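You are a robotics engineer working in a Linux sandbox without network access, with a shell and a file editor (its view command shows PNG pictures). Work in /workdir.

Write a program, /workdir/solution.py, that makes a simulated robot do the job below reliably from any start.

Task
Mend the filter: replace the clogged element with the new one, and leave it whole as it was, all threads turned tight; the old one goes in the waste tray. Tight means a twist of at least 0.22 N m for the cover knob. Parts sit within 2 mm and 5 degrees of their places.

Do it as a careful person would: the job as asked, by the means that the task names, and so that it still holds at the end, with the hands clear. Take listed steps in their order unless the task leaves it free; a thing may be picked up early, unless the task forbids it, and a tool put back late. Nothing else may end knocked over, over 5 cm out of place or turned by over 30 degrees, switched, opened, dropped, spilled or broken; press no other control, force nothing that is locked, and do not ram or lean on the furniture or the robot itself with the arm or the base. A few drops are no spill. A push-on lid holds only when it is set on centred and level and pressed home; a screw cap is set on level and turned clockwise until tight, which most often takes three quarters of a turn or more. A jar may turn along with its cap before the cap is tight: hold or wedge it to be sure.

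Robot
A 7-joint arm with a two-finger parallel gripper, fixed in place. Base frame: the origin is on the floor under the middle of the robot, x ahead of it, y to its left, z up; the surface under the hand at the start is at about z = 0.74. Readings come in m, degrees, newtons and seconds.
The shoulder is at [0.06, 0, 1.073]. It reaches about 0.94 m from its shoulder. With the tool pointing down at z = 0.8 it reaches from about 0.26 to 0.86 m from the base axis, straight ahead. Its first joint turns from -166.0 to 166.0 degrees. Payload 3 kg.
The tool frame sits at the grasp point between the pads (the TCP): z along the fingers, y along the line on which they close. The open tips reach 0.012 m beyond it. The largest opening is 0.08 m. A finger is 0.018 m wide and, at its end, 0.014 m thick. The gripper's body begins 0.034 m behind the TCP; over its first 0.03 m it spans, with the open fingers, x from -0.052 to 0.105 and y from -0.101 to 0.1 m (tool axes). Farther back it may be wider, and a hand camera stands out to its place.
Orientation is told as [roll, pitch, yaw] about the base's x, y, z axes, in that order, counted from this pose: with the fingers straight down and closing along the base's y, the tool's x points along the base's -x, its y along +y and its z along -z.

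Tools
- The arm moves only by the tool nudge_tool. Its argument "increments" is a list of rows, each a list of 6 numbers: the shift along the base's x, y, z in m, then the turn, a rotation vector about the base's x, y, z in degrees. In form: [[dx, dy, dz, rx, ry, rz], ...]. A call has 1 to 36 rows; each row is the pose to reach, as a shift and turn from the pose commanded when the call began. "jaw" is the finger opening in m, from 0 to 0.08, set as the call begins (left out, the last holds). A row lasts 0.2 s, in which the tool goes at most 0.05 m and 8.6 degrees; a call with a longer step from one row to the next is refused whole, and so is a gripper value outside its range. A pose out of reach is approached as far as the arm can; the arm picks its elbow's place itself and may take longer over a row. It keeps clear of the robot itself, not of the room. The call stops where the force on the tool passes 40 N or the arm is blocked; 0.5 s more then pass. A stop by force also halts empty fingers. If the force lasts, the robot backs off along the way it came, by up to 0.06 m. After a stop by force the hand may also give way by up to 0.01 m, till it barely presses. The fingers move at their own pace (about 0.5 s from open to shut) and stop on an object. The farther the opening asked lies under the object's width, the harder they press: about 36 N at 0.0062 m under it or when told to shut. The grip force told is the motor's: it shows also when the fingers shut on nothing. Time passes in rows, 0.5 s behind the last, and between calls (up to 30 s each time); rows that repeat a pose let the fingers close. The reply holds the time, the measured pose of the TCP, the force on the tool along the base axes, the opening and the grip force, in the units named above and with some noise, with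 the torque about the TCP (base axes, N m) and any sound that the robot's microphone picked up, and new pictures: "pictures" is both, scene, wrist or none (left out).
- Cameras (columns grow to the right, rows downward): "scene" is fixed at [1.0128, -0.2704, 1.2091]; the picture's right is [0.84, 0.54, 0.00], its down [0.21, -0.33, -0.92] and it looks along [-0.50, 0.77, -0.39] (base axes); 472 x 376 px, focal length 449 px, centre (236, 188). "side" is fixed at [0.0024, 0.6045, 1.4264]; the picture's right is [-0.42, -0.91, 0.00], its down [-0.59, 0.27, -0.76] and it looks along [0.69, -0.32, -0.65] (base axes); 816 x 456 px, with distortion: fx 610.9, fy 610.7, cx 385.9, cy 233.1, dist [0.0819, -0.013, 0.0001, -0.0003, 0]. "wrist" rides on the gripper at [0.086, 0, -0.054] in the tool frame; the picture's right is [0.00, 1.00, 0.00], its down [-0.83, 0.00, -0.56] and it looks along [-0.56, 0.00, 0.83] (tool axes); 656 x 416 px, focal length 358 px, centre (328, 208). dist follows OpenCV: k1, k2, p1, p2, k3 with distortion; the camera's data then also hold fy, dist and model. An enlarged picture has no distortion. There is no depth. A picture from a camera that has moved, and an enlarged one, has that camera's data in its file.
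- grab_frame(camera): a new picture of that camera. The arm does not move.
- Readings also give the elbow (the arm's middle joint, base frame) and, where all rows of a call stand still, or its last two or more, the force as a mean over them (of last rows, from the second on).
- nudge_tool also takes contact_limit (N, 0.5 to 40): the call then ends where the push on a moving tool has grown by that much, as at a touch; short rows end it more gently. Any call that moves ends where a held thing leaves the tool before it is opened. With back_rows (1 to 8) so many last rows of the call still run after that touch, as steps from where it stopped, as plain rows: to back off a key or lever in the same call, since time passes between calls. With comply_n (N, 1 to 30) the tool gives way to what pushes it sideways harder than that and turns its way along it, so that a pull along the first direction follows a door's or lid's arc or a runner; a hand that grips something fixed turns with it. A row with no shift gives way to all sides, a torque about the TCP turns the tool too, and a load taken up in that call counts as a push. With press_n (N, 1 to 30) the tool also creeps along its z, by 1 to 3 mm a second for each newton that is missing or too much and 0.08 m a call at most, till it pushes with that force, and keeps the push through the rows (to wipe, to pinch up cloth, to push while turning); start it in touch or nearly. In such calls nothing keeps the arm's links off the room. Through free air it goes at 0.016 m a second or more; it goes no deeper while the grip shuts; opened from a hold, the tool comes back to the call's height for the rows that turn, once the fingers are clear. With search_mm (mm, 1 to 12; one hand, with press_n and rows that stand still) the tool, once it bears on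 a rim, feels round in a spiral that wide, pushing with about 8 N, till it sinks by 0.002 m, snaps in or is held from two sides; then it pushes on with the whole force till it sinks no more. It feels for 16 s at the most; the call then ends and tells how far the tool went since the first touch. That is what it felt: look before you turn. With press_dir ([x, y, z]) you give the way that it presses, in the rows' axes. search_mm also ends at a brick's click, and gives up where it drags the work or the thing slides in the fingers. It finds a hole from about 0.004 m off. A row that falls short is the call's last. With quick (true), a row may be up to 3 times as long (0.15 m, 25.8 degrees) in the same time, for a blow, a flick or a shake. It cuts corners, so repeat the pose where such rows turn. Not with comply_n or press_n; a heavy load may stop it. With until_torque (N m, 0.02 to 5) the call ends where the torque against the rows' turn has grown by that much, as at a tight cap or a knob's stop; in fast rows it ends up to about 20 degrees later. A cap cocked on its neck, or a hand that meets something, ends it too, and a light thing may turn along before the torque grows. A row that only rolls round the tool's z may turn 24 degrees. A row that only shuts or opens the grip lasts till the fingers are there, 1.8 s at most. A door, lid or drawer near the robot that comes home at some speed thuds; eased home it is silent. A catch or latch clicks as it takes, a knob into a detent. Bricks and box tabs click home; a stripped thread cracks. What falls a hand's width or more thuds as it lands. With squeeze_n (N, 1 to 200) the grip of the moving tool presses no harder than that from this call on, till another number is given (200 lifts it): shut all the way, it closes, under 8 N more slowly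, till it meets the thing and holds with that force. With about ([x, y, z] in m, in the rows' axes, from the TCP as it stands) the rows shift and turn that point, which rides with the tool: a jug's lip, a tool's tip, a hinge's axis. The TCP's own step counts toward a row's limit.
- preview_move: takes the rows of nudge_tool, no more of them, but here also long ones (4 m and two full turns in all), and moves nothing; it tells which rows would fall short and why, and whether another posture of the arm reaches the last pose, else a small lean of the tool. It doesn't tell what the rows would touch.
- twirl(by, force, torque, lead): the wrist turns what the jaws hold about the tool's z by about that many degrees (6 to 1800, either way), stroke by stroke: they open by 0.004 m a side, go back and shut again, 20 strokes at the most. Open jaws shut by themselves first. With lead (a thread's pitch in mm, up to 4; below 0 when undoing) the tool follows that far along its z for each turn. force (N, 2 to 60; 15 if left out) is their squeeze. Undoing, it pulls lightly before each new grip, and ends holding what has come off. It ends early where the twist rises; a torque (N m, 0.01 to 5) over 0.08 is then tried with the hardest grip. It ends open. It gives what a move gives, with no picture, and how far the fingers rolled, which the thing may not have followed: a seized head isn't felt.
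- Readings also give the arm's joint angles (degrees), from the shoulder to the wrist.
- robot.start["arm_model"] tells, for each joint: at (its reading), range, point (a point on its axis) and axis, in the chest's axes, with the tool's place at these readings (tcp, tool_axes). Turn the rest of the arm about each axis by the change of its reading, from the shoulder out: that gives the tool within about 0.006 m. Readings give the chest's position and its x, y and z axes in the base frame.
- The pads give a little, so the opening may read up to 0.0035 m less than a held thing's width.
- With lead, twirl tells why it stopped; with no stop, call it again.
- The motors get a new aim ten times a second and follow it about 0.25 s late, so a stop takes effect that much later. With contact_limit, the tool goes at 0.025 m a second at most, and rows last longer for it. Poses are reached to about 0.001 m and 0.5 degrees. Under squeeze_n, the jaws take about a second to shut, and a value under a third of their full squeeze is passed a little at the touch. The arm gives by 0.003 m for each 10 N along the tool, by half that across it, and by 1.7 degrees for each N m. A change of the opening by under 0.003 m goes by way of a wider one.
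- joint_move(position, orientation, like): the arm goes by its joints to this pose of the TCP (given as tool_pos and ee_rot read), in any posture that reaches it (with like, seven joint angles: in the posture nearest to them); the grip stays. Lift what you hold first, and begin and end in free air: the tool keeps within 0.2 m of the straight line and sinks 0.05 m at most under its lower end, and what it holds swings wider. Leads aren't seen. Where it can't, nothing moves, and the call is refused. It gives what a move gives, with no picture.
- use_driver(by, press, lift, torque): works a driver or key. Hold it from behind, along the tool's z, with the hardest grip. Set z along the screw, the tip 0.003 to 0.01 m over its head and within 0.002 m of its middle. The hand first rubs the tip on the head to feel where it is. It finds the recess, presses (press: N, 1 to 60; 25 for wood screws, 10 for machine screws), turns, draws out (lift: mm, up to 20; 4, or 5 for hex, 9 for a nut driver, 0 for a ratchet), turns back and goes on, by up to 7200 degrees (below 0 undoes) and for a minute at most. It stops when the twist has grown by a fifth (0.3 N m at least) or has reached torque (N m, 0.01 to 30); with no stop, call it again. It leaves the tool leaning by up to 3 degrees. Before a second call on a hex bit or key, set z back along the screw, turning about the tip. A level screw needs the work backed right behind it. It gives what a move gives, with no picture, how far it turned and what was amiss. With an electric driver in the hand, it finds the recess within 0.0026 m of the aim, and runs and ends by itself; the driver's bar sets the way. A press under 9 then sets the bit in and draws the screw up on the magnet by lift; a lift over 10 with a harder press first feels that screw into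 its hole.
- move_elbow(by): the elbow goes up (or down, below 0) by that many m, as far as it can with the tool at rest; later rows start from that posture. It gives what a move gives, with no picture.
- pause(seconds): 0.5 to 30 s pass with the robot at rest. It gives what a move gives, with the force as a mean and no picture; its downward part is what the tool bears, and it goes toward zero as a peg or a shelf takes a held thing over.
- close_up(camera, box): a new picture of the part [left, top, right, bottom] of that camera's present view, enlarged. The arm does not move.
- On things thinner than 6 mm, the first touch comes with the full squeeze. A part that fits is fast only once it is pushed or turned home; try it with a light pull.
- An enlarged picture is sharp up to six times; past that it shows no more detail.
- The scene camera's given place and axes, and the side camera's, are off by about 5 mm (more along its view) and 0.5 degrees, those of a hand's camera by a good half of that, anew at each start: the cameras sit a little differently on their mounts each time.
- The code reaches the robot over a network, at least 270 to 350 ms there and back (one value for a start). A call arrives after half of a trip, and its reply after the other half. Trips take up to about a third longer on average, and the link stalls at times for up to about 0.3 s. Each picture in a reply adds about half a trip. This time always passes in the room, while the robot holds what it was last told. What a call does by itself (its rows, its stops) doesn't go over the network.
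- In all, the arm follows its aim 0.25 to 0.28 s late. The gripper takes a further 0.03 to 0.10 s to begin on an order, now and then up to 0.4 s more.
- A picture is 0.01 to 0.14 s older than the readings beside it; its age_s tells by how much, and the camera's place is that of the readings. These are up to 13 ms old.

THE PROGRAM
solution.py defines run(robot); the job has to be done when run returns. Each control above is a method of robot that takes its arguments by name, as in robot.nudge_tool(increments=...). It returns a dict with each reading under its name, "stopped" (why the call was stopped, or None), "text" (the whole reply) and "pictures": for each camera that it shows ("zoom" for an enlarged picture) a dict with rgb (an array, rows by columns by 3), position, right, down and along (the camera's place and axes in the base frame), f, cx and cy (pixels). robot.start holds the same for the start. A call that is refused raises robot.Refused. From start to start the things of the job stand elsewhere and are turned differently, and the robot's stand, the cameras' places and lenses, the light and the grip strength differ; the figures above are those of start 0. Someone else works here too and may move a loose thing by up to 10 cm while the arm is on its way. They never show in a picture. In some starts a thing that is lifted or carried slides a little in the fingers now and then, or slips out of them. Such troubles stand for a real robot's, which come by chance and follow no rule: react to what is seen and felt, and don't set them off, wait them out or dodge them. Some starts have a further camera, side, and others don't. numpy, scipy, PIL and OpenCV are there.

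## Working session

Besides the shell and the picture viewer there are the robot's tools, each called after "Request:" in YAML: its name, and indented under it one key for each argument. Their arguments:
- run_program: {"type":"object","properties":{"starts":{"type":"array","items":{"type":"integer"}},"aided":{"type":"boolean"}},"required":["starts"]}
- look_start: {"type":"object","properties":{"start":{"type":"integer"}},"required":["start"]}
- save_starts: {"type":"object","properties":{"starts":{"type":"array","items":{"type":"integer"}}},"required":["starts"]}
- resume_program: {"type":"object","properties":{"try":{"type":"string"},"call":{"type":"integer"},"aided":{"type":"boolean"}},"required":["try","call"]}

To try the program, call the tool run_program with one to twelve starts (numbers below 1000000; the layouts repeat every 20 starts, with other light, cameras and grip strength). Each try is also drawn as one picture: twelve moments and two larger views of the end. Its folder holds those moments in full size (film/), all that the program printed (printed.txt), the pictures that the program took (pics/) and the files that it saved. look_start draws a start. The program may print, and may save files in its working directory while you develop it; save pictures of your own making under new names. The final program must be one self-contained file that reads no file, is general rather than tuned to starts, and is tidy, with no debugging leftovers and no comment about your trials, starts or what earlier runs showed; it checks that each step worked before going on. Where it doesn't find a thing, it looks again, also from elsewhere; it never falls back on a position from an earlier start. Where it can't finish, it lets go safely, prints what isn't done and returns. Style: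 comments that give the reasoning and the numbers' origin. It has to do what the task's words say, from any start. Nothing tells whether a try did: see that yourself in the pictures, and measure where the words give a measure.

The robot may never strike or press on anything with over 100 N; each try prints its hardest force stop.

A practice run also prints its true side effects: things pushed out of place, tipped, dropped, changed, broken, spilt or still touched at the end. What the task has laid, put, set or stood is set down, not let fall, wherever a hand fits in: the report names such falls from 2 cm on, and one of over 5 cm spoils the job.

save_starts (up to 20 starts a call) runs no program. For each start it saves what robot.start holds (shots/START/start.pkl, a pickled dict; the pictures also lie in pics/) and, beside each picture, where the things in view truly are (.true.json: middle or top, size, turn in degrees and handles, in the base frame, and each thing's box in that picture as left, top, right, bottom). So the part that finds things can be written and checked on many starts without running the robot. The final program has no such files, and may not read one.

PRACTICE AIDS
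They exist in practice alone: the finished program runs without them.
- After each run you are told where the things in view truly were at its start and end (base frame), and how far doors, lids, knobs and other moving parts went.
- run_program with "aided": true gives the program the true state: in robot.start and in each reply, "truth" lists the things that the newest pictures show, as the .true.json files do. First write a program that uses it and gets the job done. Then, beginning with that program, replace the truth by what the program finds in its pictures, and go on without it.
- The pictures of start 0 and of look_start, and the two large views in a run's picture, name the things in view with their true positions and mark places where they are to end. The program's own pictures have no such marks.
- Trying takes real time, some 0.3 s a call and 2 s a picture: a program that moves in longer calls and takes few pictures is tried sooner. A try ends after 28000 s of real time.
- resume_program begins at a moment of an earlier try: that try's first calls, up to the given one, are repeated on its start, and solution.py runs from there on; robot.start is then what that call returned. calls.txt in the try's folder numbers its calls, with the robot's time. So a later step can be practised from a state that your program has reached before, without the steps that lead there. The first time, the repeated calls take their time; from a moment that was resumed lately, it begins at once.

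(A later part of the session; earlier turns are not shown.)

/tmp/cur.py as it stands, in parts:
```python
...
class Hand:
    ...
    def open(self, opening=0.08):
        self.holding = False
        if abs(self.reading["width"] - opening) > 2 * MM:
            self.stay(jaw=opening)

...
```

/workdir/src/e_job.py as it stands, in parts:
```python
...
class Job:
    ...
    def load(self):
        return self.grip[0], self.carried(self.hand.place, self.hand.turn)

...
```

View /workdir/runs/033_start216/film.png

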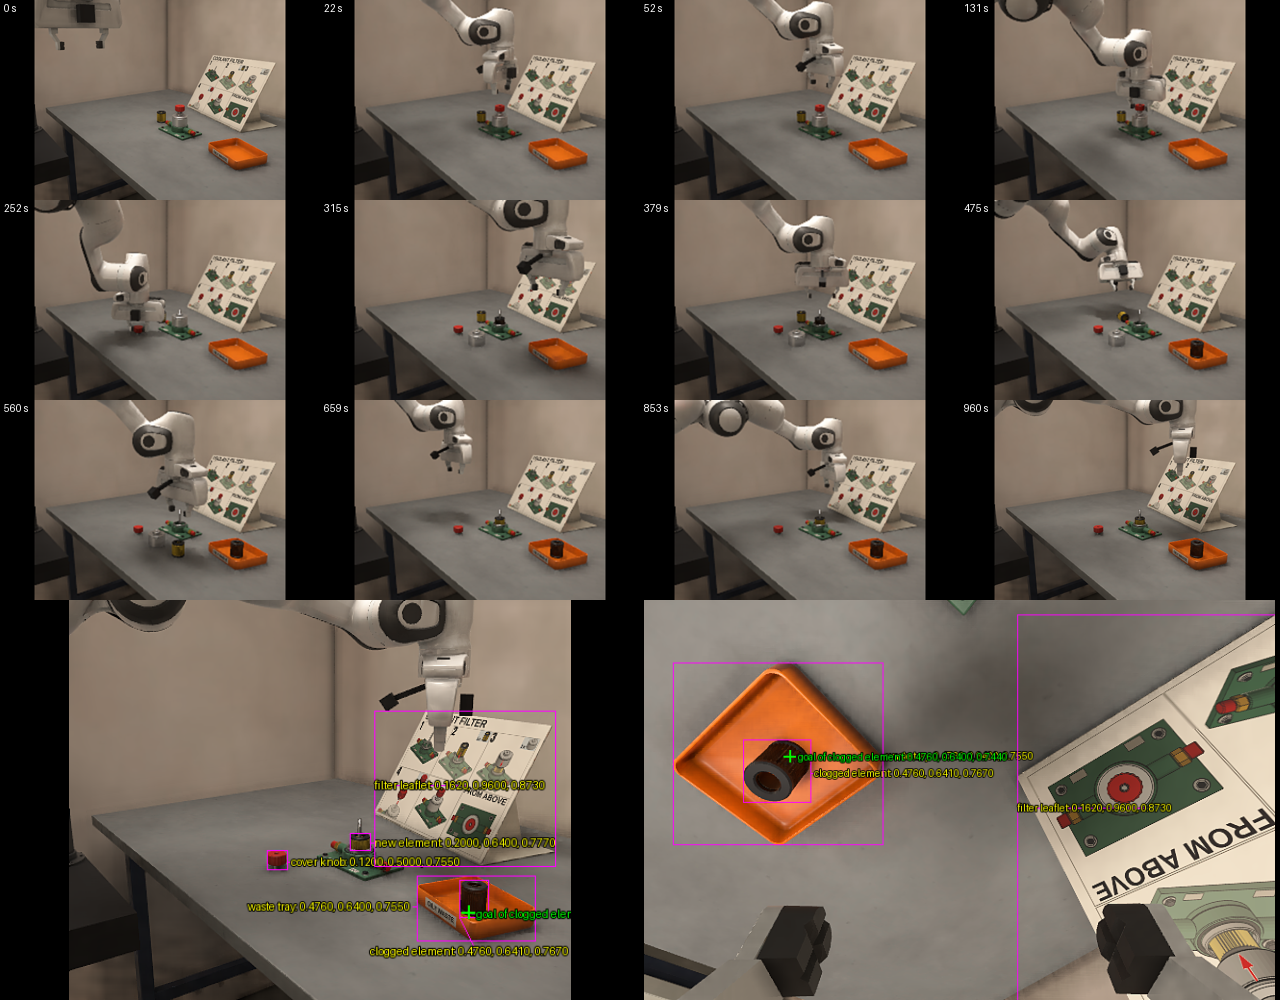

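Request:
run_program:
  starts: [324,325,326,327,328,329,330,331,333,335,336,337]

```text
start 324: the program ran to its end; ended at 921 s after 339 calls; force stops 0; side effects: none; picture: runs/034_start324/film.png
truly, at the start (base frame, m): new element middle [0.686, 0.411, 0.763], turned -90.0 degrees; filter cover middle [0.594, 0.311, 0.794], turned -45.0 degrees; cover knob middle [0.594, 0.311, 0.833], turned -45.0 degrees; waste tray inside top [0.866, 0.067, 0.744], turned -52.0 degrees
truly, at the end (base frame, m): new element middle [0.594, 0.311, 0.777], turned -90.0 degrees; filter cover middle [0.594, 0.311, 0.794], turned -75.0 degrees; cover knob middle [0.594, 0.311, 0.833], turned 133.0 degrees; clogged element middle [0.841, 0.064, 0.767], turned -85.0 degrees; waste tray inside top [0.866, 0.067, 0.744], turned -52.0 degrees; waste tray middle [0.866, 0.067, 0.755], turned -52.0 degrees; filter leaflet middle [0.889, 0.464, 0.873], turned -35.0 degrees
Done: find the filter, the new element and the tray.
Done: undo the knob.
Done: take the cover off.
Done: put the clogged element in the tray.
Done: fit the new element.
Done: fit the cover.
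Done: screw the knob on.
The knob holds 0.27 N m.
Done: turn the knob tight.
Done: see that the clogged element is still in the tray.

start 325: the program ran to its end; ended at 994 s after 356 calls; force stops 3, the hardest at 40 N; side effects: none; picture: runs/034_start325/film.png
truly, at the start (base frame, m): new element middle [0.484, 0.207, 0.763], turned 63.0 degrees; filter cover middle [0.59, -0.15, 0.794], turned -90.0 degrees; cover knob middle [0.59, -0.15, 0.833], turned -90.0 degrees; waste tray inside top [0.521, -0.424, 0.744], turned -90.0 degrees
truly, at the end (base frame, m): new element middle [0.59, -0.15, 0.777], turned 63.0 degrees; filter cover middle [0.59, -0.15, 0.794], turned -90.0 degrees; cover knob middle [0.59, -0.15, 0.833], turned 132.0 degrees; clogged element middle [0.522, -0.424, 0.767], turned -129.0 degrees; waste tray inside top [0.521, -0.424, 0.744], turned -90.0 degrees; waste tray middle [0.521, -0.424, 0.755], turned -90.0 degrees
Done: find the filter, the new element and the tray.
Done: undo the knob.
Done: take the cover off.
Done: put the clogged element in the tray.
Done: fit the new element.
Done: fit the cover.
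Done: screw the knob on.
The knob holds 0.25 N m.
Done: turn the knob tight.
Done: see that the clogged element is still in the tray.

start 326: the program ran to its end; ended at 929 s after 339 calls; force stops 2, the hardest at 40 N; side effects: none; picture: runs/034_start326/film.png
truly, at the start (base frame, m): new element middle [0.706, 0.005, 0.763], turned 54.0 degrees; filter cover middle [0.59, -0.15, 0.794], turned -90.0 degrees; cover knob middle [0.59, -0.15, 0.833], turned -90.0 degrees; waste tray inside top [0.544, -0.356, 0.744], turned -64.0 degrees; waste tray middle [0.544, -0.356, 0.755], turned -64.0 degrees; filter leaflet middle [0.86, -0.205, 0.873], turned -88.0 degrees
truly, at the end (base frame, m): new element middle [0.59, -0.15, 0.777], turned 54.0 degrees; filter cover middle [0.59, -0.15, 0.794], turned -90.0 degrees; cover knob middle [0.59, -0.15, 0.833], turned 88.0 degrees; clogged element middle [0.547, -0.358, 0.767], turned -133.0 degrees; waste tray inside top [0.544, -0.356, 0.744], turned -64.0 degrees; waste tray middle [0.544, -0.356, 0.755], turned -64.0 degrees; filter leaflet middle [0.86, -0.205, 0.873], turned -88.0 degrees
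Done: find the filter, the new element and the tray.
Done: undo the knob.
Done: take the cover off.
The clogged element slipped out of the fingers; looking for it.
Done: put the clogged element in the tray.
Done: fit the new element.
Done: fit the cover.
Done: screw the knob on.
The knob holds 0.33 N m.
Done: turn the knob tight.
Done: see that the clogged element is still in the tray.

start 327: the program ran to its end; ended at 853 s after 309 calls; force stops 0; side effects: none; picture: runs/034_start327/film.png
truly, at the start (base frame, m): new element middle [0.598, 0.083, 0.763], turned 167.0 degrees; filter cover middle [0.59, -0.1, 0.794], turned -90.0 degrees; cover knob middle [0.59, -0.1, 0.833], turned -90.0 degrees; waste tray inside top [0.591, -0.319, 0.744], turned -121.0 degrees
truly, at the end (base frame, m): new element middle [0.59, -0.1, 0.777], turned 167.0 degrees; filter cover middle [0.59, -0.1, 0.794], turned -90.0 degrees; cover knob middle [0.59, -0.1, 0.833], turned 91.0 degrees; clogged element middle [0.595, -0.317, 0.767], turned -118.0 degrees; waste tray inside top [0.591, -0.319, 0.744], turned -121.0 degrees; waste tray middle [0.591, -0.319, 0.755], turned -121.0 degrees; filter leaflet middle [0.936, -0.135, 0.873], turned -91.0 degrees
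Done: find the filter, the new element and the tray.
Done: undo the knob.
Done: take the cover off.
Done: put the clogged element in the tray.
Done: fit the new element.
Done: fit the cover.
Done: screw the knob on.
The knob holds 0.24 N m.
Done: turn the knob tight.
Done: see that the clogged element is still in the tray.

start 328: the program ran to its end; ended at 930 s after 357 calls; force stops 1, the hardest at 40 N; side effects: none; picture: runs/034_start328/film.png
truly, at the start (base frame, m): new element middle [0.718, 0.351, 0.763], turned 90.0 degrees; filter cover middle [0.59, 0.0, 0.794], turned -90.0 degrees; cover knob middle [0.59, 0.0, 0.833], turned -90.0 degrees; waste tray inside top [0.547, -0.326, 0.744], turned -104.0 degrees
truly, at the end (base frame, m): new element middle [0.59, -0.001, 0.777], turned 90.0 degrees; filter cover middle [0.59, 0.0, 0.794], turned -91.0 degrees; cover knob middle [0.59, 0.0, 0.833], turned -94.0 degrees; clogged element middle [0.549, -0.326, 0.767], turned -120.0 degrees; waste tray inside top [0.547, -0.326, 0.744], turned -104.0 degrees; waste tray middle [0.547, -0.326, 0.755], turned -104.0 degrees
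Done: find the filter, the new element and the tray.
Done: undo the knob.
Done: take the cover off.
Done: put the clogged element in the tray.
Done: fit the new element.
Done: fit the cover.
Done: screw the knob on.
The knob holds 0.35 N m.
Done: turn the knob tight.
Done: see that the clogged element is still in the tray.

start 329: the program ran to its end; ended at 847 s after 302 calls; force stops 0; side effects: none; picture: runs/034_start329/film.png
truly, at the start (base frame, m): new element middle [0.589, -0.021, 0.763], turned 63.0 degrees; filter cover middle [0.59, -0.2, 0.794], turned -90.0 degrees; cover knob middle [0.59, -0.2, 0.833], turned -90.0 degrees; waste tray inside top [0.62, -0.444, 0.744], turned -102.0 degrees
truly, at the end (base frame, m): new element middle [0.59, -0.199, 0.777], turned 63.0 degrees; filter cover middle [0.59, -0.2, 0.794], turned -90.0 degrees; cover knob middle [0.59, -0.2, 0.833], turned 90.0 degrees; clogged element middle [0.621, -0.444, 0.767], turned -125.0 degrees; waste tray inside top [0.62, -0.444, 0.744], turned -102.0 degrees; waste tray middle [0.62, -0.444, 0.755], turned -102.0 degrees; filter leaflet middle [0.869, -0.132, 0.873], turned -108.0 degrees
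Done: find the filter, the new element and the tray.
Done: undo the knob.
Done: take the cover off.
Done: put the clogged element in the tray.
Done: fit the new element.
Done: fit the cover.
Done: screw the knob on.
The knob holds 0.28 N m.
Done: turn the knob tight.
Done: see that the clogged element is still in the tray.

start 330: the program ran to its end; ended at 892 s after 312 calls; force stops 0; side effects: none; picture: runs/034_start330/film.png
truly, at the start (base frame, m): new element middle [0.39, 0.612, 0.763], turned 103.0 degrees; filter cover middle [0.488, 0.488, 0.794], turned -45.0 degrees; cover knob middle [0.488, 0.488, 0.833], turned -45.0 degrees; waste tray inside top [0.655, 0.227, 0.744], turned -47.0 degrees; waste tray middle [0.655, 0.227, 0.755], turned -47.0 degrees
truly, at the end (base frame, m): new element middle [0.487, 0.488, 0.777], turned 103.0 degrees; filter cover middle [0.488, 0.488, 0.794], turned -45.0 degrees; cover knob middle [0.488, 0.488, 0.833], turned 132.0 degrees; clogged element middle [0.656, 0.228, 0.767], turned -71.0 degrees; waste tray inside top [0.655, 0.227, 0.744], turned -47.0 degrees; waste tray middle [0.655, 0.227, 0.755], turned -47.0 degrees
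Done: find the filter, the new element and the tray.
Done: undo the knob.
Done: take the cover off.
Done: put the clogged element in the tray.
Done: fit the new element.
Done: fit the cover.
Done: screw the knob on.
The knob holds 0.29 N m.
Done: turn the knob tight.
Done: see that the clogged element is still in the tray.

start 331: the program ran to its end; ended at 863 s after 300 calls; force stops 0; side effects: none; picture: runs/034_start331/film.png
truly, at the start (base frame, m): new element middle [0.329, 0.589, 0.763], turned 75.0 degrees; filter cover middle [0.488, 0.417, 0.794], turned -45.0 degrees; cover knob middle [0.488, 0.417, 0.833], turned -45.0 degrees; waste tray inside top [0.818, 0.319, 0.744], turned -50.0 degrees; filter leaflet middle [0.604, 0.67, 0.873], turned -52.0 degrees
truly, at the end (base frame, m): new element middle [0.488, 0.418, 0.777], turned 75.0 degrees; filter cover middle [0.488, 0.417, 0.794], turned -50.0 degrees; cover knob middle [0.488, 0.417, 0.833], turned -46.0 degrees; clogged element middle [0.796, 0.312, 0.767], turned -68.0 degrees; waste tray inside top [0.818, 0.319, 0.744], turned -50.0 degrees; waste tray middle [0.818, 0.319, 0.755], turned -50.0 degrees; filter leaflet middle [0.604, 0.67, 0.873], turned -52.0 degrees
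Done: find the filter, the new element and the tray.
Done: undo the knob.
Done: take the cover off.
Done: put the clogged element in the tray.
Done: fit the new element.
Done: fit the cover.
Done: screw the knob on.
The knob holds 0.27 N m.
Done: turn the knob tight.
Done: see that the clogged element is still in the tray.

start 333: the program ran to its end; ended at 71 s after 74 calls; force stops 0; side effects: none; picture: runs/034_start333/film.png
truly, at the start (base frame, m): new element middle [0.041, 0.622, 0.763], turned -176.0 degrees; filter cover middle [0.2, 0.59, 0.794], turned 0.0 degrees; cover knob middle [0.2, 0.59, 0.833], turned 0.0 degrees; waste tray inside top [0.505, 0.595, 0.744], turned 32.0 degrees
truly, at the end (base frame, m): new element middle [0.041, 0.622, 0.763], turned -176.0 degrees; filter cover middle [0.2, 0.59, 0.794], turned 0.0 degrees; cover knob middle [0.2, 0.59, 0.833], turned 0.0 degrees; waste tray inside top [0.505, 0.595, 0.744], turned 32.0 degrees
Done: find the filter, the new element and the tray.
Stopped, as the knob is out of reach. Not done: undo the knob; take the cover off; put the clogged element in the tray; fit the new element; fit the cover; screw the knob on; turn the knob tight; see that the clogged element is still in the tray.

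start 335: the program ran to its end; ended at 885 s after 307 calls; force stops 0; side effects: none; picture: runs/034_start335/film.png
truly, at the start (base frame, m): new element middle [0.472, 0.41, 0.763], turned 32.0 degrees; filter cover middle [0.594, 0.453, 0.794], turned -45.0 degrees; cover knob middle [0.594, 0.453, 0.833], turned -45.0 degrees; waste tray inside top [0.826, 0.173, 0.744], turned -51.0 degrees
truly, at the end (base frame, m): new element middle [0.595, 0.453, 0.777], turned 32.0 degrees; filter cover middle [0.594, 0.453, 0.794], turned -46.0 degrees; cover knob middle [0.594, 0.453, 0.833], turned 133.0 degrees; clogged element middle [0.802, 0.169, 0.767], turned -78.0 degrees; waste tray inside top [0.826, 0.173, 0.744], turned -51.0 degrees; waste tray middle [0.826, 0.173, 0.755], turned -51.0 degrees
Done: find the filter, the new element and the tray.
Done: undo the knob.
Done: take the cover off.
Done: put the clogged element in the tray.
Done: fit the new element.
Done: fit the cover.
Done: screw the knob on.
The knob holds 0.28 N m.
Done: turn the knob tight.
Done: see that the clogged element is still in the tray.

start 336: the program ran to its end; ended at 884 s after 316 calls; force stops 0; side effects: none; picture: runs/034_start336/film.png
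truly, at the start (base frame, m): new element middle [0.053, 0.659, 0.763], turned 175.0 degrees; filter cover middle [0.2, 0.64, 0.794], turned 0.0 degrees; cover knob middle [0.2, 0.64, 0.833], turned 0.0 degrees; waste tray inside top [0.476, 0.64, 0.744], turned -13.0 degrees; waste tray middle [0.476, 0.64, 0.755], turned -13.0 degrees
truly, at the end (base frame, m): new element middle [0.2, 0.64, 0.777], turned 172.0 degrees; filter cover middle [0.2, 0.64, 0.794], turned 0.0 degrees; cover knob middle [0.2, 0.64, 0.833], turned 0.0 degrees; clogged element middle [0.476, 0.641, 0.767], turned -37.0 degrees; waste tray inside top [0.476, 0.64, 0.744], turned -13.0 degrees; waste tray middle [0.476, 0.64, 0.755], turned -13.0 degrees
Done: find the filter, the new element and the tray.
Done: undo the knob.
Done: take the cover off.
Done: put the clogged element in the tray.
Done: fit the new element.
Done: fit the cover.
Done: screw the knob on.
The knob holds 0.34 N m.
Done: turn the knob tight.
Done: see that the clogged element is still in the tray.

start 337: the program ran to its end; ended at 898 s after 371 calls; force stops 0; side effects: none; picture: runs/034_start337/film.png
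truly, at the start (base frame, m): new element middle [0.537, 0.654, 0.763], turned 8.0 degrees; filter cover middle [0.488, 0.488, 0.794], turned -45.0 degrees; cover knob middle [0.488, 0.488, 0.833], turned -45.0 degrees; waste tray inside top [0.715, 0.336, 0.744], turned -69.0 degrees
truly, at the end (base frame, m): new element middle [0.488, 0.487, 0.777], turned 8.0 degrees; filter cover middle [0.488, 0.488, 0.794], turned -45.0 degrees; cover knob middle [0.488, 0.488, 0.833], turned -46.0 degrees; clogged element middle [0.716, 0.339, 0.767], turned -64.0 degrees; waste tray inside top [0.715, 0.336, 0.744], turned -69.0 degrees; waste tray middle [0.715, 0.336, 0.755], turned -69.0 degrees; filter leaflet middle [0.8, 0.662, 0.873], turned -38.0 degrees
Done: find the filter, the new element and the tray.
Done: undo the knob.
Done: take the cover off.
Done: put the clogged element in the tray.
Done: fit the new element.
Done: fit the cover.
Done: screw the knob on.
The knob holds 0.30 N m.
Done: turn the knob tight.
Done: see that the clogged element is still in the tray.
```

```bash
cd /workdir; cut -c1-260 runs/034_start333/log.txt | head -70; ls runs/034_start333
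```

```text
   #1 nudge 18  3.5 [-67.1, 384.2, 1095.6] [0.0, -0.2, 18.9] F [0.6, -0.1, 0.1] w 0.08  ["out of reach, approached as far as the arm can: row 7 (row 7: the arm would meet the robot's body; short by 0.024 m and 5.0 degrees)"] 
   #2 move_ 0 {'by': 0.3} 4.7 [-67.3, 384.1, 1095.6] [0.0, -0.3, 18.9] F [0.1, -0.2, -1.0] w 0.08  ['out of reach, approached as far as the arm can: row 1'] [18, -82, 58, 135, 61, 106, 38]
> measure_filter  [203.1, 586.9, 740.0] #3 wall 4
  near 1 knob [210.0, 592.9, 822.8] tilt 0.0@0 q 0.78 moved [6.8, 6.0, -10.2] 
  near 2 cover [208.9, 591.5, 786.4] tilt 0.0@0 q 0.61 moved [5.8, 4.7, -7.6] 
   #4 nudge 19  7.5 [-67.1, 384.2, 1095.6] [0.0, 0.4, 18.9] F [0.1, 0.4, -1.2] w 0.08  ["out of reach, approached as far as the arm can: row 3 (row 3: the arm would meet the robot's body; short by 0.024 m and 4.0 degrees)"] 
   #5 move_ 0 {'by': 0.3} 8.6 [-67.1, 384.2, 1095.6] [0.0, 0.4, 18.9] F [0.0, 0.0, 0.1] w 0.08  ['out of reach, approached as far as the arm can: row 1'] [18, -82, 58, 135, 61, 106, 38]
  near 3 knob [209.5, 592.6, 822.9] tilt 0.0@0 q 0.76 moved [6.3, 5.8, -10.1] 
  near 4 cover [209.5, 592.0, 785.0] tilt 0.0@0 q 0.63 moved [6.3, 5.2, -9.0] 
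   #7 nudge 14  11.2 [-65.3, 385.1, 1094.2] [0.0, -0.3, 19.4] F [-0.4, 0.4, 0.0] w 0.08  ["out of reach, approached as far as the arm can: row 3 (row 3: the arm would meet the robot's body; short by 0.014 m and 5.0 degrees)"] 
   #8 move_ 0 {'by': 0.3} 12.4 [-65.3, 385.1, 1094.2] [0.0, -0.3, 19.4] F [0.2, -0.5, 0.0] w 0.08  ['out of reach, approached as far as the arm can: row 1'] [18, -82, 58, 135, 61, 105, 37]
  near 5 knob [211.0, 594.0, 821.0] tilt 0.0@0 q 0.78 moved [1.7, 1.2, -1.8] 
  near 6 cover [210.0, 592.9, 783.9] tilt 0.0@0 q 0.65 moved [0.7, 0.1, 0.2] 
   #10 nudge 17  15.0 [-65.3, 385.1, 1094.2] [0.0, -0.3, 19.4] F [0.2, 0.4, 0.2] w 0.08  ["out of reach, approached as far as the arm can: row 2 (row 2: the arm would meet the robot's body; short by 0.025 m and 0.0 degrees)"] 
   #11 move_ 0 {'by': 0.3} 16.1 [-65.3, 385.1, 1094.2] [0.0, -0.3, 19.4] F [0.5, 0.8, -0.9] w 0.08  ['out of reach, approached as far as the arm can: row 1'] [18, -82, 58, 135, 61, 105, 37]
  near 7 knob [210.8, 594.0, 820.8] tilt 0.0@0 q 0.78 moved [1.2, 0.9, -1.3] 
  near 8 cover [209.7, 592.9, 783.8] tilt 0.0@0 q 0.66 moved [0.1, -0.2, 0.6] 
   #13 nudge 24  19.0 [-65.3, 385.1, 1094.2] [0.0, -0.3, 19.4] F [-0.1, -0.4, -0.7] w 0.08  ["out of reach, approached as far as the arm can: row 3 (row 3: the arm would meet the robot's body; short by 0.024 m and 4.0 degrees)"] 
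   #14 move_ 0 {'by': 0.3} 20.2 [-65.3, 385.1, 1094.2] [0.0, -0.3, 19.4] F [0.2, -0.1, -1.1] w 0.08  ['out of reach, approached as far as the arm can: row 1'] [18, -82, 58, 135, 61, 105, 37]
  near 9 knob [211.6, 594.8, 819.7] tilt 0.0@0 q 0.78 moved [1.9, 1.4, -2.0] 
  near 10 cover [210.0, 593.3, 782.9] tilt 0.0@0 q 0.65 moved [0.4, -0.0, 0.2] 
< measure_filter (True, [209.7, 593.6, 728.2], [0.1, -0.0, -0.1], [0.19, 0.1, 0.06], 89.8, [[189.0, 792.0, 740.0], [-74.0, 807.0, 740.0]])
> search new element [209.7, 593.6, 728.2] #15 wall 25
   #16 nudge 17  22.9 [-66.0, 385.7, 1094.3] [0.0, -0.3, 19.4] F [-0.4, -0.3, 0.4] w 0.08  ["out of reach, approached as far as the arm can: row 3 (row 3: the arm would meet the robot's body; short by 0.024 m and 5.0 degrees)"] 
   #17 move_ 0 {'by': 0.3} 24.1 [-66.0, 385.6, 1094.3] [0.0, -0.3, 19.4] F [0.1, 0.2, -0.3] w 0.08  ['out of reach, approached as far as the arm can: row 1'] [17, -83, 58, 135, 62, 107, 36]
> guesses new element  0.7  #18 wall 29
< guesses ['[45.1, 623.6, 753.4] tilt 1.0@33', '[36.6, 615.6, 767.9] tilt 84.1@-133', '[36.6, 615.5, 768.1] tilt 96.0@46']
> confirm new element   #18 wall 30
   #19 nudge 18  26.9 [-65.4, 385.3, 1094.4] [0.0, 0.4, 19.4] F [0.3, 1.0, 0.5] w 0.08  ["out of reach, approached as far as the arm can: row 3 (row 3: the arm would meet the robot's body; short by 0.023 m and 3.0 degrees)"] 
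   #20 move_ 0 {'by': 0.3} 28.1 [-65.4, 385.3, 1094.4] [0.0, 0.4, 19.4] F [0.6, -0.1, -0.4] w 0.08  ['out of reach, approached as far as the arm can: row 1'] [17, -83, 58, 135, 62, 107, 36]
  near 11 new element [45.3, 624.9, 752.2] tilt 1.4@37 q 0.87 moved [0.2, 1.2, -1.2] 
  near 12 new element [48.8, 629.7, 746.4] tilt 86.1@-126 q 0.71 moved [12.2, 14.1, -21.6] 
  near 13 new element [35.9, 615.4, 768.2] tilt 96.7@46 q 0.61 moved [-0.6, -0.1, 0.2] 
< confirm [44.8, 623.6, 753.7] tilt 1.0@30
< search [44.8, 623.6, 753.7] tilt 1.0@30
> find_tray #21 wall 38
   #22 nudge 17  31.5 [-65.5, 385.3, 1094.4] [0.0, -0.3, 19.4] F [0.1, -0.5, -0.5] w 0.08  ["out of reach, approached as far as the arm can: row 3 (row 3: the arm would meet the robot's body; short by 0.024 m and 5.0 degrees)"] 
   #23 move_ 0 {'by': 0.3} 32.6 [-65.5, 385.3, 1094.4] [0.0, -0.3, 19.4] F [-0.3, 0.3, -0.4] w 0.08  ['out of reach, approached as far as the arm can: row 1'] [17, -83, 58, 135, 62, 106, 36]
  tray ([514.8, 595.4], 32, [91.8, 62.5]) None
   #25 nudge 14  34.8 [-65.3, 385.1, 1093.4] [0.0, 0.4, 19.4] F [-0.2, 0.9, 0.7] w 0.08  ["out of reach, approached as far as the arm can: row 3 (row 3: the arm would meet the robot's body; short by 0.025 m and 3.0 degrees)"] 
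   #26 move_ 0 {'by': 0.3} 35.9 [-65.4, 385.1, 1093.4] [0.0, 0.4, 19.4] F [0.7, 0.0, 0.8] w 0.08  ['out of reach, approached as far as the arm can: row 1'] [16, -85, 58, 135, 63, 109, 36]
  tray ([520.1, 598.4], 32, [98.1, 62.4]) None
   #28 nudge 15  38.0 [-64.0, 386.2, 1093.4] [0.0, 0.1, 19.9] F [0.5, 0.0, 0.2] w 0.08  ["out of reach, approached as far as the arm can: row 3 (row 3: the arm would meet the robot's body; short by 0.022 m and 3.0 degrees)"] 
   #29 move_ 0 {'by': 0.3} 39.2 [-63.9, 386.2, 1093.3] [0.0, 0.0, 19.8] F [-0.4, -0.3, 0.6] w 0.08  ['out of reach, approached as far as the arm can: row 1'] [17, -84, 58, 135, 62, 107, 36]
  tray ([514.4, 595.5], 32, [91.5, 62.8]) None
< find_tray (array([0.51435876, 0.59545642, 0.72823606]), 31.814437866210938)
> put_aside knob #30 wall 51
   #31 nudge 19  41.4 [-63.9, 386.4, 1092.4] [0.0, 0.1, 19.8] F [-0.1, -0.2, -0.7] w 0.08  ["out of reach, approached as far as the arm can: row 3 (row 3: the arm would meet the robot's body; short by 0.024 m and 4.0 degrees)"] 
   #32 move_ 0 {'by': 0.3} 42.6 [-63.9, 386.4, 1092.2] [0.0, 0.0, 19.8] F [0.1, 0.8, -0.1] w 0.08  ['out of reach, approached as far as the arm can: row 1'] [17, -84, 58, 135, 62, 107, 36]
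  near 14 knob [209.1, 593.6, 821.0] tilt 0.7@-60 q 0.79 moved [-0.6, 0.0, -0.2] 
> grasp knob [209.1, 593.6, 821.0] tilt 0.7@-60 #33 wall 55
> plan_grip knob [209.1, 593.6, 821.0] tilt 0.7@-60 #33 wall 55
< plan_grip (89.761474609375, 0, np.float64(0.056400000000000006))
   #34 nudge 3 {'jaw': np.float64(0.056400000000000006)} 45.1 [-63.9, 386.4, 1092.2] [0.0, 0.0, 19.8] F [0.1, -1.1, 0.5] w 0.056   
   #35 nudge 21  46.6 [-63.9, 386.4, 1092.2] [0.0, 0.0, 19.8] F [-0.7, 0.6, 0.0] w 0.056  ["out of reach, approached as far as the arm can: row 3 (row 3: the arm would meet the robot's body; short by 0.024 m and 4.0 degrees)"] 
   #36 nudge 21 {'contact_limit': 4} 47.7 [-63.0, 385.7, 1092.3] [0.0, 0.0, 19.8] F [-0.6, -0.1, -0.5] w 0.056  ["out of reach, approached as far as the arm can: row 1 (row 1: the arm would meet the robot's body; short by 0.004 m and 0.0 degrees)"] 
< grasp False
< put_aside False
> put_aside knob #36 wall 59
   #37 nudge 19  49.2 [-63.0, 385.7, 1092.3] [0.0, 0.0, 19.8] F [0.6, 0.3, -0.8] w 0.056  ["out of reach, approached as far as the arm can: row 3 (row 3: the arm would meet the robot's body; short by 0.025 m and 4.0 degrees)"] 
   #38 move_ 0 {'by': 0.3} 50.4 [-63.0, 385.7, 1092.3] [0.0, 0.0, 19.8] F [-0.4, 0.0, 0.1] w 0.056  ['out of reach, approached as far as the arm can: row 1'] [17, -84, 58, 135, 62, 107, 36]
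  near 15 knob None q 0.00 moved None 
> search knob [209.1, 593.6, 821.0] #39 wall 63
   #40 nudge 17  52.7 [-63.0, 385.7, 1092.3] [0.0, 0.0, 19.8] F [0.3, 0.3, -0.3] w 0.056  ["out of reach, approached as far as the arm can: row 3 (row 3: the arm would meet the robot's body; short by 0.024 m and 5.0 degrees)"] 
   #41 move_ 0 {'by': 0.3} 53.9 [-63.0, 385.7, 1092.3] [0.0, 0.0, 19.8] F [0.0, 0.2, 0.8] w 0.056  ['out of reach, approached as far as the arm can: row 1'] [17, -84, 58, 135, 62, 107, 36]
> guesses knob  0.7  #42 wall 67
< guesses ['[239.9, 612.3, 795.4] tilt 6.6@-138', '[210.9, 594.9, 820.0] tilt 2.5@-57', '[210.1, 594.2, 831.0] tilt 179.1@129']
> confirm knob   #42 wall 67
   #43 nudge 21  56.5 [-63.0, 385.7, 1092.3] [0.0, 0.0, 19.8] F [-0.1, -0.3, -0.8] w 0.056  ["out of reach, approached as far as the arm can: row 3 (row 3: the arm would meet the robot's body; short by 0.025 m and 3.0 degrees)"] 
   #44 move_ 0 {'by': 0.3} 57.6 [-63.0, 385.7, 1092.3] [0.0, 0.0, 19.8] F [-0.2, -0.1, -0.4] w 0.056  ['out of reach, approached as far as the arm can: row 1'] [17, -84, 58, 135, 62, 107, 36]
calls.txt
film
film.png
log.txt
n_002.pkl
n_004.pkl
n_006.pkl
n_013.pkl
n_015.pkl
n_017.pkl
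n_018.pkl
n_019.pkl
pics
printed.txt
solution.py
```

```bash
cd /workdir; for d in runs/033_start213 runs/033_start216 runs/034_start336; do echo $d; head -12 $d/log.txt | cut -c1-230; done; python3 - <<'EOF'
import pickle
for s in range(20):
    d=pickle.load(open(f'/workdir/shots/{s}/start.pkl','rb'))
    print(s,d['tool_pos'],d['ee_rot'],d['joint angles'],d['elbow'])
print(d['arm_model'])
EOF
grep -l "robot's body" runs/0*/log.txt | head -40; head -3 runs/034_start333/calls.txt | cut -c1-1500
```

```text
runs/033_start213
   #1 nudge 15  3.8 [191.6, 474.4, 1060.3] [0.1, -0.2, 68.2] F [0.8, -0.2, 0.2] w 0.08   
> measure_filter  [196.7, 589.0, 740.0] #2 wall 5
  near 1 knob [197.0, 591.4, 827.5] tilt 0.0@0 q 0.93 moved [0.3, 2.4, -5.5] 
  near 2 cover [198.7, 598.4, 777.0] tilt 0.0@0 q 0.54 moved [2.0, 9.4, -17.0] 
   #3 nudge 9  8.1 [196.8, 594.8, 916.3] [0.0, 0.3, 90.2] F [-1.3, -0.5, 0.2] w 0.08   
  near 3 knob [197.1, 590.4, 827.8] tilt 0.0@0 q 0.87 moved [0.4, 1.3, -5.2] 
  near 4 cover [197.1, 589.9, 789.8] tilt 0.0@0 q 0.64 moved [0.4, 0.9, -4.2] 
   #5 nudge 15  13.5 [191.6, 592.2, 910.5] [0.1, 0.1, 160.1] F [-0.4, 1.2, 0.2] w 0.08   
  near 5 knob [199.1, 589.3, 828.6] tilt 0.0@0 q 0.79 moved [0.5, -1.2, 0.8] 
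  near 6 cover [199.3, 589.2, 790.0] tilt 0.0@0 q 0.64 moved [0.7, -1.2, 1.2] 
   #7 nudge 14  18.7 [198.2, 592.8, 910.2] [0.1, 0.1, 89.7] F [-0.1, -0.2, 0.0] w 0.08   
   #8 nudge 13  22.1 [205.8, 592.1, 911.1] [0.1, 0.0, 19.9] F [-0.3, -0.3, 0.2] w 0.08   
runs/033_start216
   #1 nudge 19  4.6 [179.8, 552.7, 1060.7] [0.0, 0.0, 72.1] F [0.1, 0.2, 0.7] w 0.08   
> measure_filter  [200.0, 642.3, 740.0] #2 wall 5
  near 1 knob [200.7, 644.2, 828.9] tilt 0.0@0 q 0.85 moved [0.7, 1.9, -4.1] 
  near 2 cover [201.3, 645.2, 787.9] tilt 0.0@0 q 0.53 moved [1.3, 2.9, -6.1] 
   #3 nudge 9  8.8 [201.3, 648.7, 915.6] [0.0, 0.2, 90.1] F [0.6, -0.2, 0.0] w 0.08   
  near 3 knob [198.7, 640.3, 833.9] tilt 0.0@0 q 0.83 moved [-1.4, -2.1, 0.9] 
  near 4 cover [198.9, 639.9, 796.3] tilt 0.0@0 q 0.58 moved [-1.2, -2.5, 2.3] 
   #5 nudge 15  13.8 [194.1, 640.0, 916.1] [0.0, 0.1, 160.0] F [-0.3, 0.4, -0.5] w 0.08   
  near 5 knob [200.9, 640.6, 833.0] tilt 0.0@0 q 0.73 moved [0.8, 1.9, -0.4] 
  near 6 cover [201.8, 640.4, 795.8] tilt 0.0@0 q 0.58 moved [1.7, 1.8, 1.5] 
   #7 nudge 14  18.8 [199.2, 641.2, 915.8] [0.0, 0.1, 90.0] F [-0.8, -0.7, 0.5] w 0.08   
   #8 nudge 13  22.2 [205.0, 642.9, 915.0] [0.1, 0.0, 20.1] F [-0.6, 0.7, -0.8] w 0.08   
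runs/034_start336
   #1 nudge 15  3.9 [184.3, 561.9, 1059.5] [0.3, 0.0, 71.8] F [0.7, 0.2, 0.6] w 0.0801   
> measure_filter  [204.3, 641.3, 740.0] #2 wall 4
  near 1 knob [206.1, 646.7, 822.1] tilt 0.0@0 q 0.85 moved [1.8, 5.3, -10.9] 
  near 2 cover [206.0, 646.1, 782.6] tilt 0.0@0 q 0.61 moved [1.7, 4.8, -11.4] 
   #3 nudge 8  7.5 [205.0, 647.3, 916.1] [0.0, 0.2, 90.2] F [0.9, -0.6, 0.4] w 0.0801   
  near 3 knob [203.2, 645.5, 827.1] tilt 0.0@0 q 0.81 moved [-1.1, 4.1, -5.9] 
  near 4 cover [203.2, 644.6, 790.0] tilt 0.0@0 q 0.59 moved [-1.1, 3.2, -4.0] 
   #5 nudge 15  12.5 [194.8, 643.1, 909.4] [0.0, 0.2, 160.2] F [-0.1, -0.3, 0.1] w 0.0801   
   #6 move_ 0 {'by': 0.3} 13.7 [194.8, 643.2, 909.4] [0.0, 0.2, 160.2] F [0.0, 0.5, 0.1] w 0.0801  ['out of reach, approached as far as the arm can: row 1'] [58, 32, 23, 102, -16, 50, -72]
  near 5 knob [198.9, 640.6, 827.1] tilt 0.0@0 q 0.79 moved [-1.7, -0.7, 0.5] 
  near 6 cover [199.5, 640.1, 789.3] tilt 0.0@0 q 0.59 moved [-1.1, -1.2, 1.8] 
   #8 nudge 14  18.8 [199.7, 642.4, 909.4] [0.3, -0.1, 90.0] F [-0.8, -0.1, 0.6] w 0.0801   
0 [0.3638, 0.3895, 1.0942] [0.0, 0.0, 0.0] [51.4, -10.1, 0.6, 126.6, 0.1, 63.5, 52.0] [0.0731, 0.022, 1.3977]
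1 [0.5085, 0.0652, 1.0432] [0.0, 0.0, 0.0] [6.1, -14.3, 2.1, 138.8, 0.6, 55.5, 7.8] [0.0601, 0.0025, 1.3969]
2 [0.1107, 0.4146, 1.1125] [0.0, 0.0, 0.0] [75.7, -24.6, 6.5, 137.6, 3.0, 66.9, 80.5] [0.0371, -0.0536, 1.3921]
3 [0.3248, -0.3601, 1.0836] [0.0, 0.0, 0.0] [0.1, -27.9, -48.7, 135.1, -22.6, 65.9, -35.5] [-0.038, -0.0627, 1.3782]
4 [0.3614, 0.3785, 1.0883] [0.0, 0.0, 0.0] [51.4, -11.6, 0.1, 129.1, 0.0, 62.5, 51.4] [0.0715, 0.0145, 1.3976]
5 [0.4218, -0.0369, 1.0566] [0.0, 0.0, 0.0] [-4.3, -32.1, -1.5, 152.1, -0.9, 60.0, -5.1] [-0.0381, 0.0067, 1.3869]
6 [0.3095, -0.3814, 1.0708] [0.0, 0.0, 0.0] [-55.0, -15.6, -1.7, 135.8, -0.5, 59.8, -56.4] [0.0519, 0.0027, 1.3995]
7 [0.3581, -0.1607, 1.055] [0.0, 0.0, 0.0] [-27.3, -37.3, -0.9, 156.0, -0.6, 61.3, -27.7] [-0.053, 0.0565, 1.3746]
8 [0.4885, -0.1183, 1.0307] [0.0, 0.0, 0.0] [3.6, -15.7, -18.5, 141.2, -6.1, 53.8, -10.7] [0.0524, -0.0284, 1.3985]
9 [0.3229, -0.3349, 1.0229] [0.0, 0.0, 0.0] [-49.6, -17.6, -2.2, 145.2, -0.8, 52.4, -51.2] [0.0472, 0.0109, 1.3977]
10 [0.2128, 0.3624, 1.0761] [0.0, 0.0, 0.0] [66.1, -27.4, 1.0, 145.5, 0.5, 61.9, 66.7] [0.0319, -0.065, 1.3899]
11 [0.4347, 0.3456, 1.0399] [0.0, 0.0, 0.0] [42.1, -4.4, 0.6, 128.6, 0.1, 55.8, 42.6] [0.1015, 0.039, 1.3924]
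12 [0.4024, 0.271, 1.0533] [0.0, 0.0, 0.0] [36.5, -17.9, 1.8, 140.7, 0.7, 57.2, 37.9] [0.0405, -0.0081, 1.3973]
13 [0.3777, 0.2671, 1.1027] [0.0, 0.0, 0.0] [39.2, -24.6, 0.8, 139.2, 0.4, 65.3, 39.8] [0.0166, -0.0334, 1.3954]
14 [0.3894, 0.2834, 1.0656] [0.0, 0.0, 0.0] [40.3, -19.1, 0.4, 139.9, 0.1, 59.2, 40.6] [0.0399, -0.0164, 1.3977]
15 [0.3486, 0.134, 1.0921] [0.0, 0.0, 0.0] [59.0, -49.9, -28.9, 153.4, -22.6, 74.0, 46.0] [-0.0053, -0.1862, 1.3314]
16 [0.319, 0.3656, 1.0878] [0.0, 0.0, 0.0] [71.3, -18.6, -15.5, 135.4, -5.5, 62.7, 59.1] [0.0738, -0.0307, 1.3981]
17 [0.4111, 0.04, 1.0667] [0.0, 0.0, 0.0] [5.7, -34.8, 0.7, 152.6, 0.5, 62.3, 6.1] [-0.0503, -0.0128, 1.3779]
18 [0.4032, 0.0781, 1.0943] [0.0, 0.0, 0.0] [12.1, -36.5, 0.6, 149.6, 0.4, 66.9, 12.5] [-0.0573, -0.0232, 1.3765]
19 [0.4178, -0.2732, 1.1209] [0.0, 0.0, 0.0] [11.6, -26.7, -43.0, 130.7, -18.9, 70.5, -21.6] [-0.016, -0.0761, 1.3846]
{'at': [11.64, -26.66, -43.0, 130.69, -18.9, 70.53, -21.62], 'range': [[-164.0, 164.0], [-99.0, 99.0], [-164.0, 164.0], [6.0, 174.0], [-164.0, 164.0], [-33.0, 179.0], [-209.0, 119.0]], 'point': [[0.06, 0.0, 0.0], [0.06, 0.0, 0.0], [-0.0789, -0.0286, 0.2824], [-0.0147, -0.0728, 0.3095], [0.3361, -0.2408, 0.2548], [0.3361, -0.2408, 0.2548], [0.4179, -0.2731, 0.1478]], 'axis': [[0.0, 0.0, 1.0], [-0.2017, 0.9794, 0.0], [-0.4395, -0.0905, 0.8937], [0.4494, 0.8393, 0.3061], [0.8763, -0.3475, -0.3338], [0.3689, 0.9295, 0.0007], [-0.0002, 0.0009, -1.0]], 'slides': [False, False, False, False, False, False, False], 'tcp': [0.4179, -0.2731, 0.0478], 'tool_axes': [[-1.0, 0.0004, 0.0002], [0.0004, 1.0, 0.0009], [-0.0002, 0.0009, -1.0]]}
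runs/029_start32/log.txt
runs/032_start33/log.txt
runs/032_start39/log.txt
runs/034_start333/log.txt
1 3.5 s nudge_tool
2 4.7 s move_elbow
3 5.1 s grab_frame
```

View /workdir/runs/034_start333/film.png

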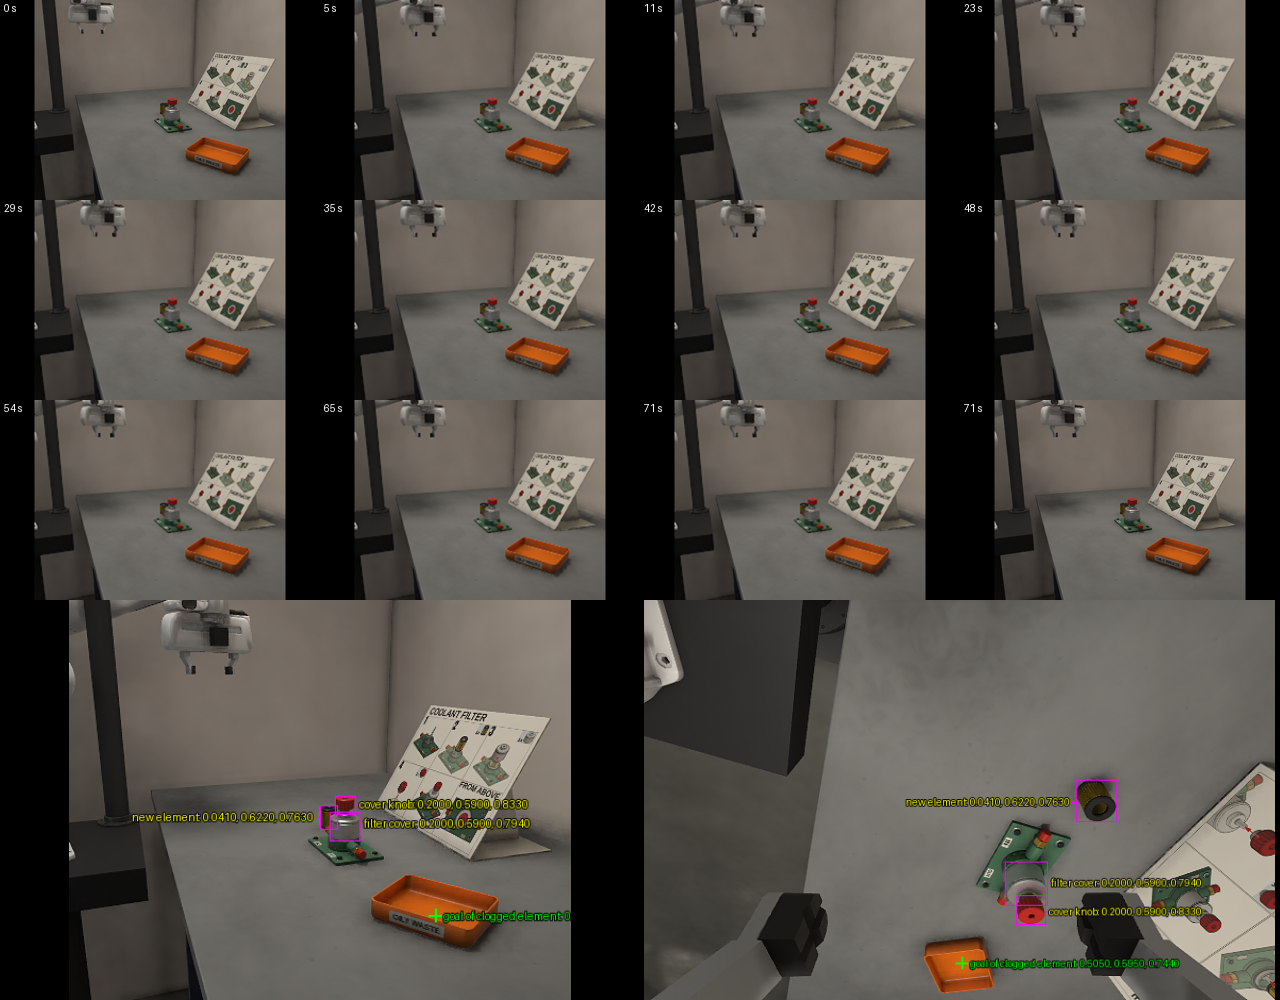

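Request:
save_starts:
  starts: [333,353,373,393,413,433,453,473,356,376,396,416,436,456,342,362,382,350,370,390]

```text
shots/333: start.pkl, pics/000_scene.true.json, pics/000_wrist.true.json, pics/000_side.true.json
shots/353: start.pkl, pics/000_scene.true.json, pics/000_wrist.true.json, pics/000_side.true.json
shots/373: start.pkl, pics/000_scene.true.json, pics/000_wrist.true.json, pics/000_side.true.json
shots/393: start.pkl, pics/000_scene.true.json, pics/000_wrist.true.json, pics/000_side.true.json
shots/413: start.pkl, pics/000_scene.true.json, pics/000_wrist.true.json, pics/000_side.true.json
shots/433: start.pkl, pics/000_scene.true.json, pics/000_wrist.true.json, pics/000_side.true.json
shots/453: start.pkl, pics/000_scene.true.json, pics/000_wrist.true.json, pics/000_side.true.json
shots/473: start.pkl, pics/000_scene.true.json, pics/000_wrist.true.json, pics/000_side.true.json
shots/356: start.pkl, pics/000_scene.true.json, pics/000_wrist.true.json, pics/000_side.true.json
shots/376: start.pkl, pics/000_scene.true.json, pics/000_wrist.true.json, pics/000_side.true.json
shots/396: start.pkl, pics/000_scene.true.json, pics/000_wrist.true.json, pics/000_side.true.json
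shots/416: start.pkl, pics/000_scene.true.json, pics/000_wrist.true.json, pics/000_side.true.json
shots/436: start.pkl, pics/000_scene.true.json, pics/000_wrist.true.json, pics/000_side.true.json
shots/456: start.pkl, pics/000_scene.true.json, pics/000_wrist.true.json, pics/000_side.true.json
shots/342: start.pkl, pics/000_scene.true.json, pics/000_wrist.true.json, pics/000_side.true.json
shots/362: start.pkl, pics/000_scene.true.json, pics/000_wrist.true.json, pics/000_side.true.json
shots/382: start.pkl, pics/000_scene.true.json, pics/000_wrist.true.json, pics/000_side.true.json
shots/350: start.pkl, pics/000_scene.true.json, pics/000_wrist.true.json, pics/000_side.true.json
shots/370: start.pkl, pics/000_scene.true.json, pics/000_wrist.true.json, pics/000_side.true.json
shots/390: start.pkl, pics/000_scene.true.json, pics/000_wrist.true.json, pics/000_side.true.json
```

```bash
cd /workdir; for f in runs/029_start32/log.txt runs/032_start33/log.txt runs/032_start39/log.txt; do echo $f; grep -c "robot's body" $f; grep -n -B2 -A2 "robot's body" $f | cut -c1-280 | head -12; done; grep -h -o "(row [0-9]*: [^;]*;" runs/03[2-4]*/log.txt runs/02[89]*/log.txt | sed 's/row [0-9]*//' | sort | uniq -c | sort -rn | head -20
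```

```text
runs/029_start32/log.txt
13
167-< guesses ['[323.4, -51.1, 760.3] tilt 177.9@-151', '[328.0, -51.8, 758.7] tilt 3.8@-8', '[567.0, -53.2, 841.6] tilt 25.5@-1']
168-> confirm cover   #106 wall 579
169:   #107 nudge 12  482.2 [326.1, -58.2, 905.0] [0.0, -0.1, 31.0] F [0.3, 0.2, 0.0] w 0.0794  ["out of reach, approached as far as the arm can: row 8 (row 8: the arm would meet the robot's body; short by 0.006 m and 3.0 degrees)"] 
170-   #108 move_ 0 {'by': 0.3} 483.4 [326.0, -58.1, 905.1] [0.0, -0.1, 30.9] F [0.0, -0.3, 0.9] w 0.0794  ['out of reach, approached as far as the arm can: row 1'] [34, -52, -63, 174, -59, 55, -4]
171-  near 46 cover [323.1, -51.1, 761.7] tilt 178.9@-136 q 0.78 moved [-0.3, -0.0, 1.4] err [1.1, -0.1, -2.3] tilt 180 yaw -90.0
--
175-< search [323.3, -51.1, 760.9] tilt 178.4@-143
176-> put_aside cover #109 wall 586
177:   #110 nudge 9  486.7 [324.5, -57.8, 904.0] [0.0, -0.1, 30.4] F [-0.3, 0.6, -0.4] w 0.0794  ["out of reach, approached as far as the arm can: row 3 (row 3: the arm would meet the robot's body; short by 0.006 m and 4.0 degrees)"] 
178-   #111 move_ 0 {'by': 0.3} 487.9 [324.6, -57.9, 904.1] [0.0, -0.1, 30.4] F [0.7, 0.5, 0.3] w 0.0794  ['out of reach, approached as far as the arm can: row 1'] [33, -52, -63, 174, -59, 55, -4]
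179-  near 49 cover [323.3, -50.8, 763.1] tilt 179.7@-102 q 0.80 moved [0.0, 0.3, 2.2] err [1.3, 0.2, -0.9] tilt 180 yaw -90.0
180-> grasp cover [323.3, -50.8, 763.1] tilt 179.7@-102 #112 wall 591
runs/032_start33/log.txt
2
235-   #164 nudge 1 {'contact_limit': 12} 468.4 [17.7, 505.7, 785.5] [0.2, -32.8, 119.6] F [0.2, -0.2, -1.7] w 0.0595   [90, 27, 7, 130, 126, 12, -148]
236-  near 51 cover [16.1, 509.6, 779.7] tilt 179.8@119 q 0.88 moved [0.2, 0.2, -0.3] err [1.1, -0.4, 0.7] tilt 180 yaw -13.0
237:   #167 preview short would fall short: row 9, 10, 16 (row 9: the arm would meet the robot's body; short by 0.01 m and 10.0 degrees; another posture of the arm reaches the last pose)
238-   #168 preview short would fall short: row 7 (row 7: the arm is stretched; short by 0.001 m and 6.0 degrees; another posture of the arm reaches the last pose)
239:   #170 preview short would fall short: row 9, 16 (row 9: the arm would meet the robot's body; short by 0.003 m and 5.0 degrees; another posture of the arm reaches the last pose)
240-> set_down [40.5, 450.1, 740.0] 179.9 55.0 #172 wall 541
241-   #173 nudge 1  473.1 [18.7, 504.8, 794.8] [0.2, -32.8, 119.6] F [-0.3, 0.7, -1.2] w 0.0595   [90, 25, 8, 131, 124, 11, -146]
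runs/032_start39/log.txt
6
106-> grasp knob [325.5, 96.1, 754.3] tilt 179.2@-104 #65 wall 359
107-> plan_grip knob [325.5, 96.1, 754.3] tilt 179.2@-104 #65 wall 359
108:   #66 preview short would fall short: row 2, 3, 4, 5, 6, 7, 8 (row 2: the arm would meet the robot's body; short by 0.027 m and 12.0 degrees; another posture of the arm reaches the last pose)
109:   #67 preview short would fall short: row 2, 3, 4, 5, 6, 7, 8 (row 2: the arm would meet the robot's body; short by 0.028 m and 14.0 degrees; another posture of the arm reaches the last pose)
110:   #68 preview short would fall short: row 2, 3, 4, 5, 6, 7, 8 (row 2: the arm would meet the robot's body; short by 0.028 m and 14.0 degrees; another posture of the arm reaches the last pose)
111:   #69 preview short would fall short: row 2, 3, 4, 5, 6, 7, 8 (row 2: the arm would meet the robot's body; short by 0.028 m and 17.0 degrees; another posture of the arm reaches the last pose)
112:   #70 preview short would fall short: row 2, 3, 4, 5, 6, 7, 8 (row 2: the arm would meet the robot's body; short by 0.028 m and 17.0 degrees; another posture of the arm reaches the last pose)
113-< plan_grip (np.float64(45.16661989688873), -33, np.float64(0.056400000000000006))
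114:   #72 nudge 16  313.0 [324.4, 95.6, 889.0] [0.4, -3.4, 45.1] F [0.3, -0.2, -0.4] w 0.0569  ["out of reach, approached as far as the arm can: row 12 (row 12: the arm would meet the robot's body; short by 0.0 m and 8.0 degrees)"] 
115-   #73 nudge 21 {'contact_limit': 4} 318.1 [325.4, 96.0, 786.0] [-0.1, -3.3, 45.1] F [1.1, 0.2, -0.6] w 0.0569   
116-   #74 nudge 4 {'contact_limit': 4} 319.8 [325.3, 95.8, 768.2] [-0.1, -3.3, 45.1] F [-0.2, -0.2, 1.0] w 0.0569   
    113 (: the arm is stretched;
     65 (: the arm would meet the robot's body;
     53 (: joint 1 at its end (1 is at the shoulder);
     11 (: joint 5, 6 at its end (1 is at the shoulder);
      9 (: joint 7 at its end (1 is at the shoulder);
      2 (: joint 6 at its end (1 is at the shoulder);
      2 (: joint 5, 7 at its end (1 is at the shoulder);
      1 (: joint 3, 7 at its end (1 is at the shoulder);
      1 (: joint 2, 7 at its end (1 is at the shoulder);
```

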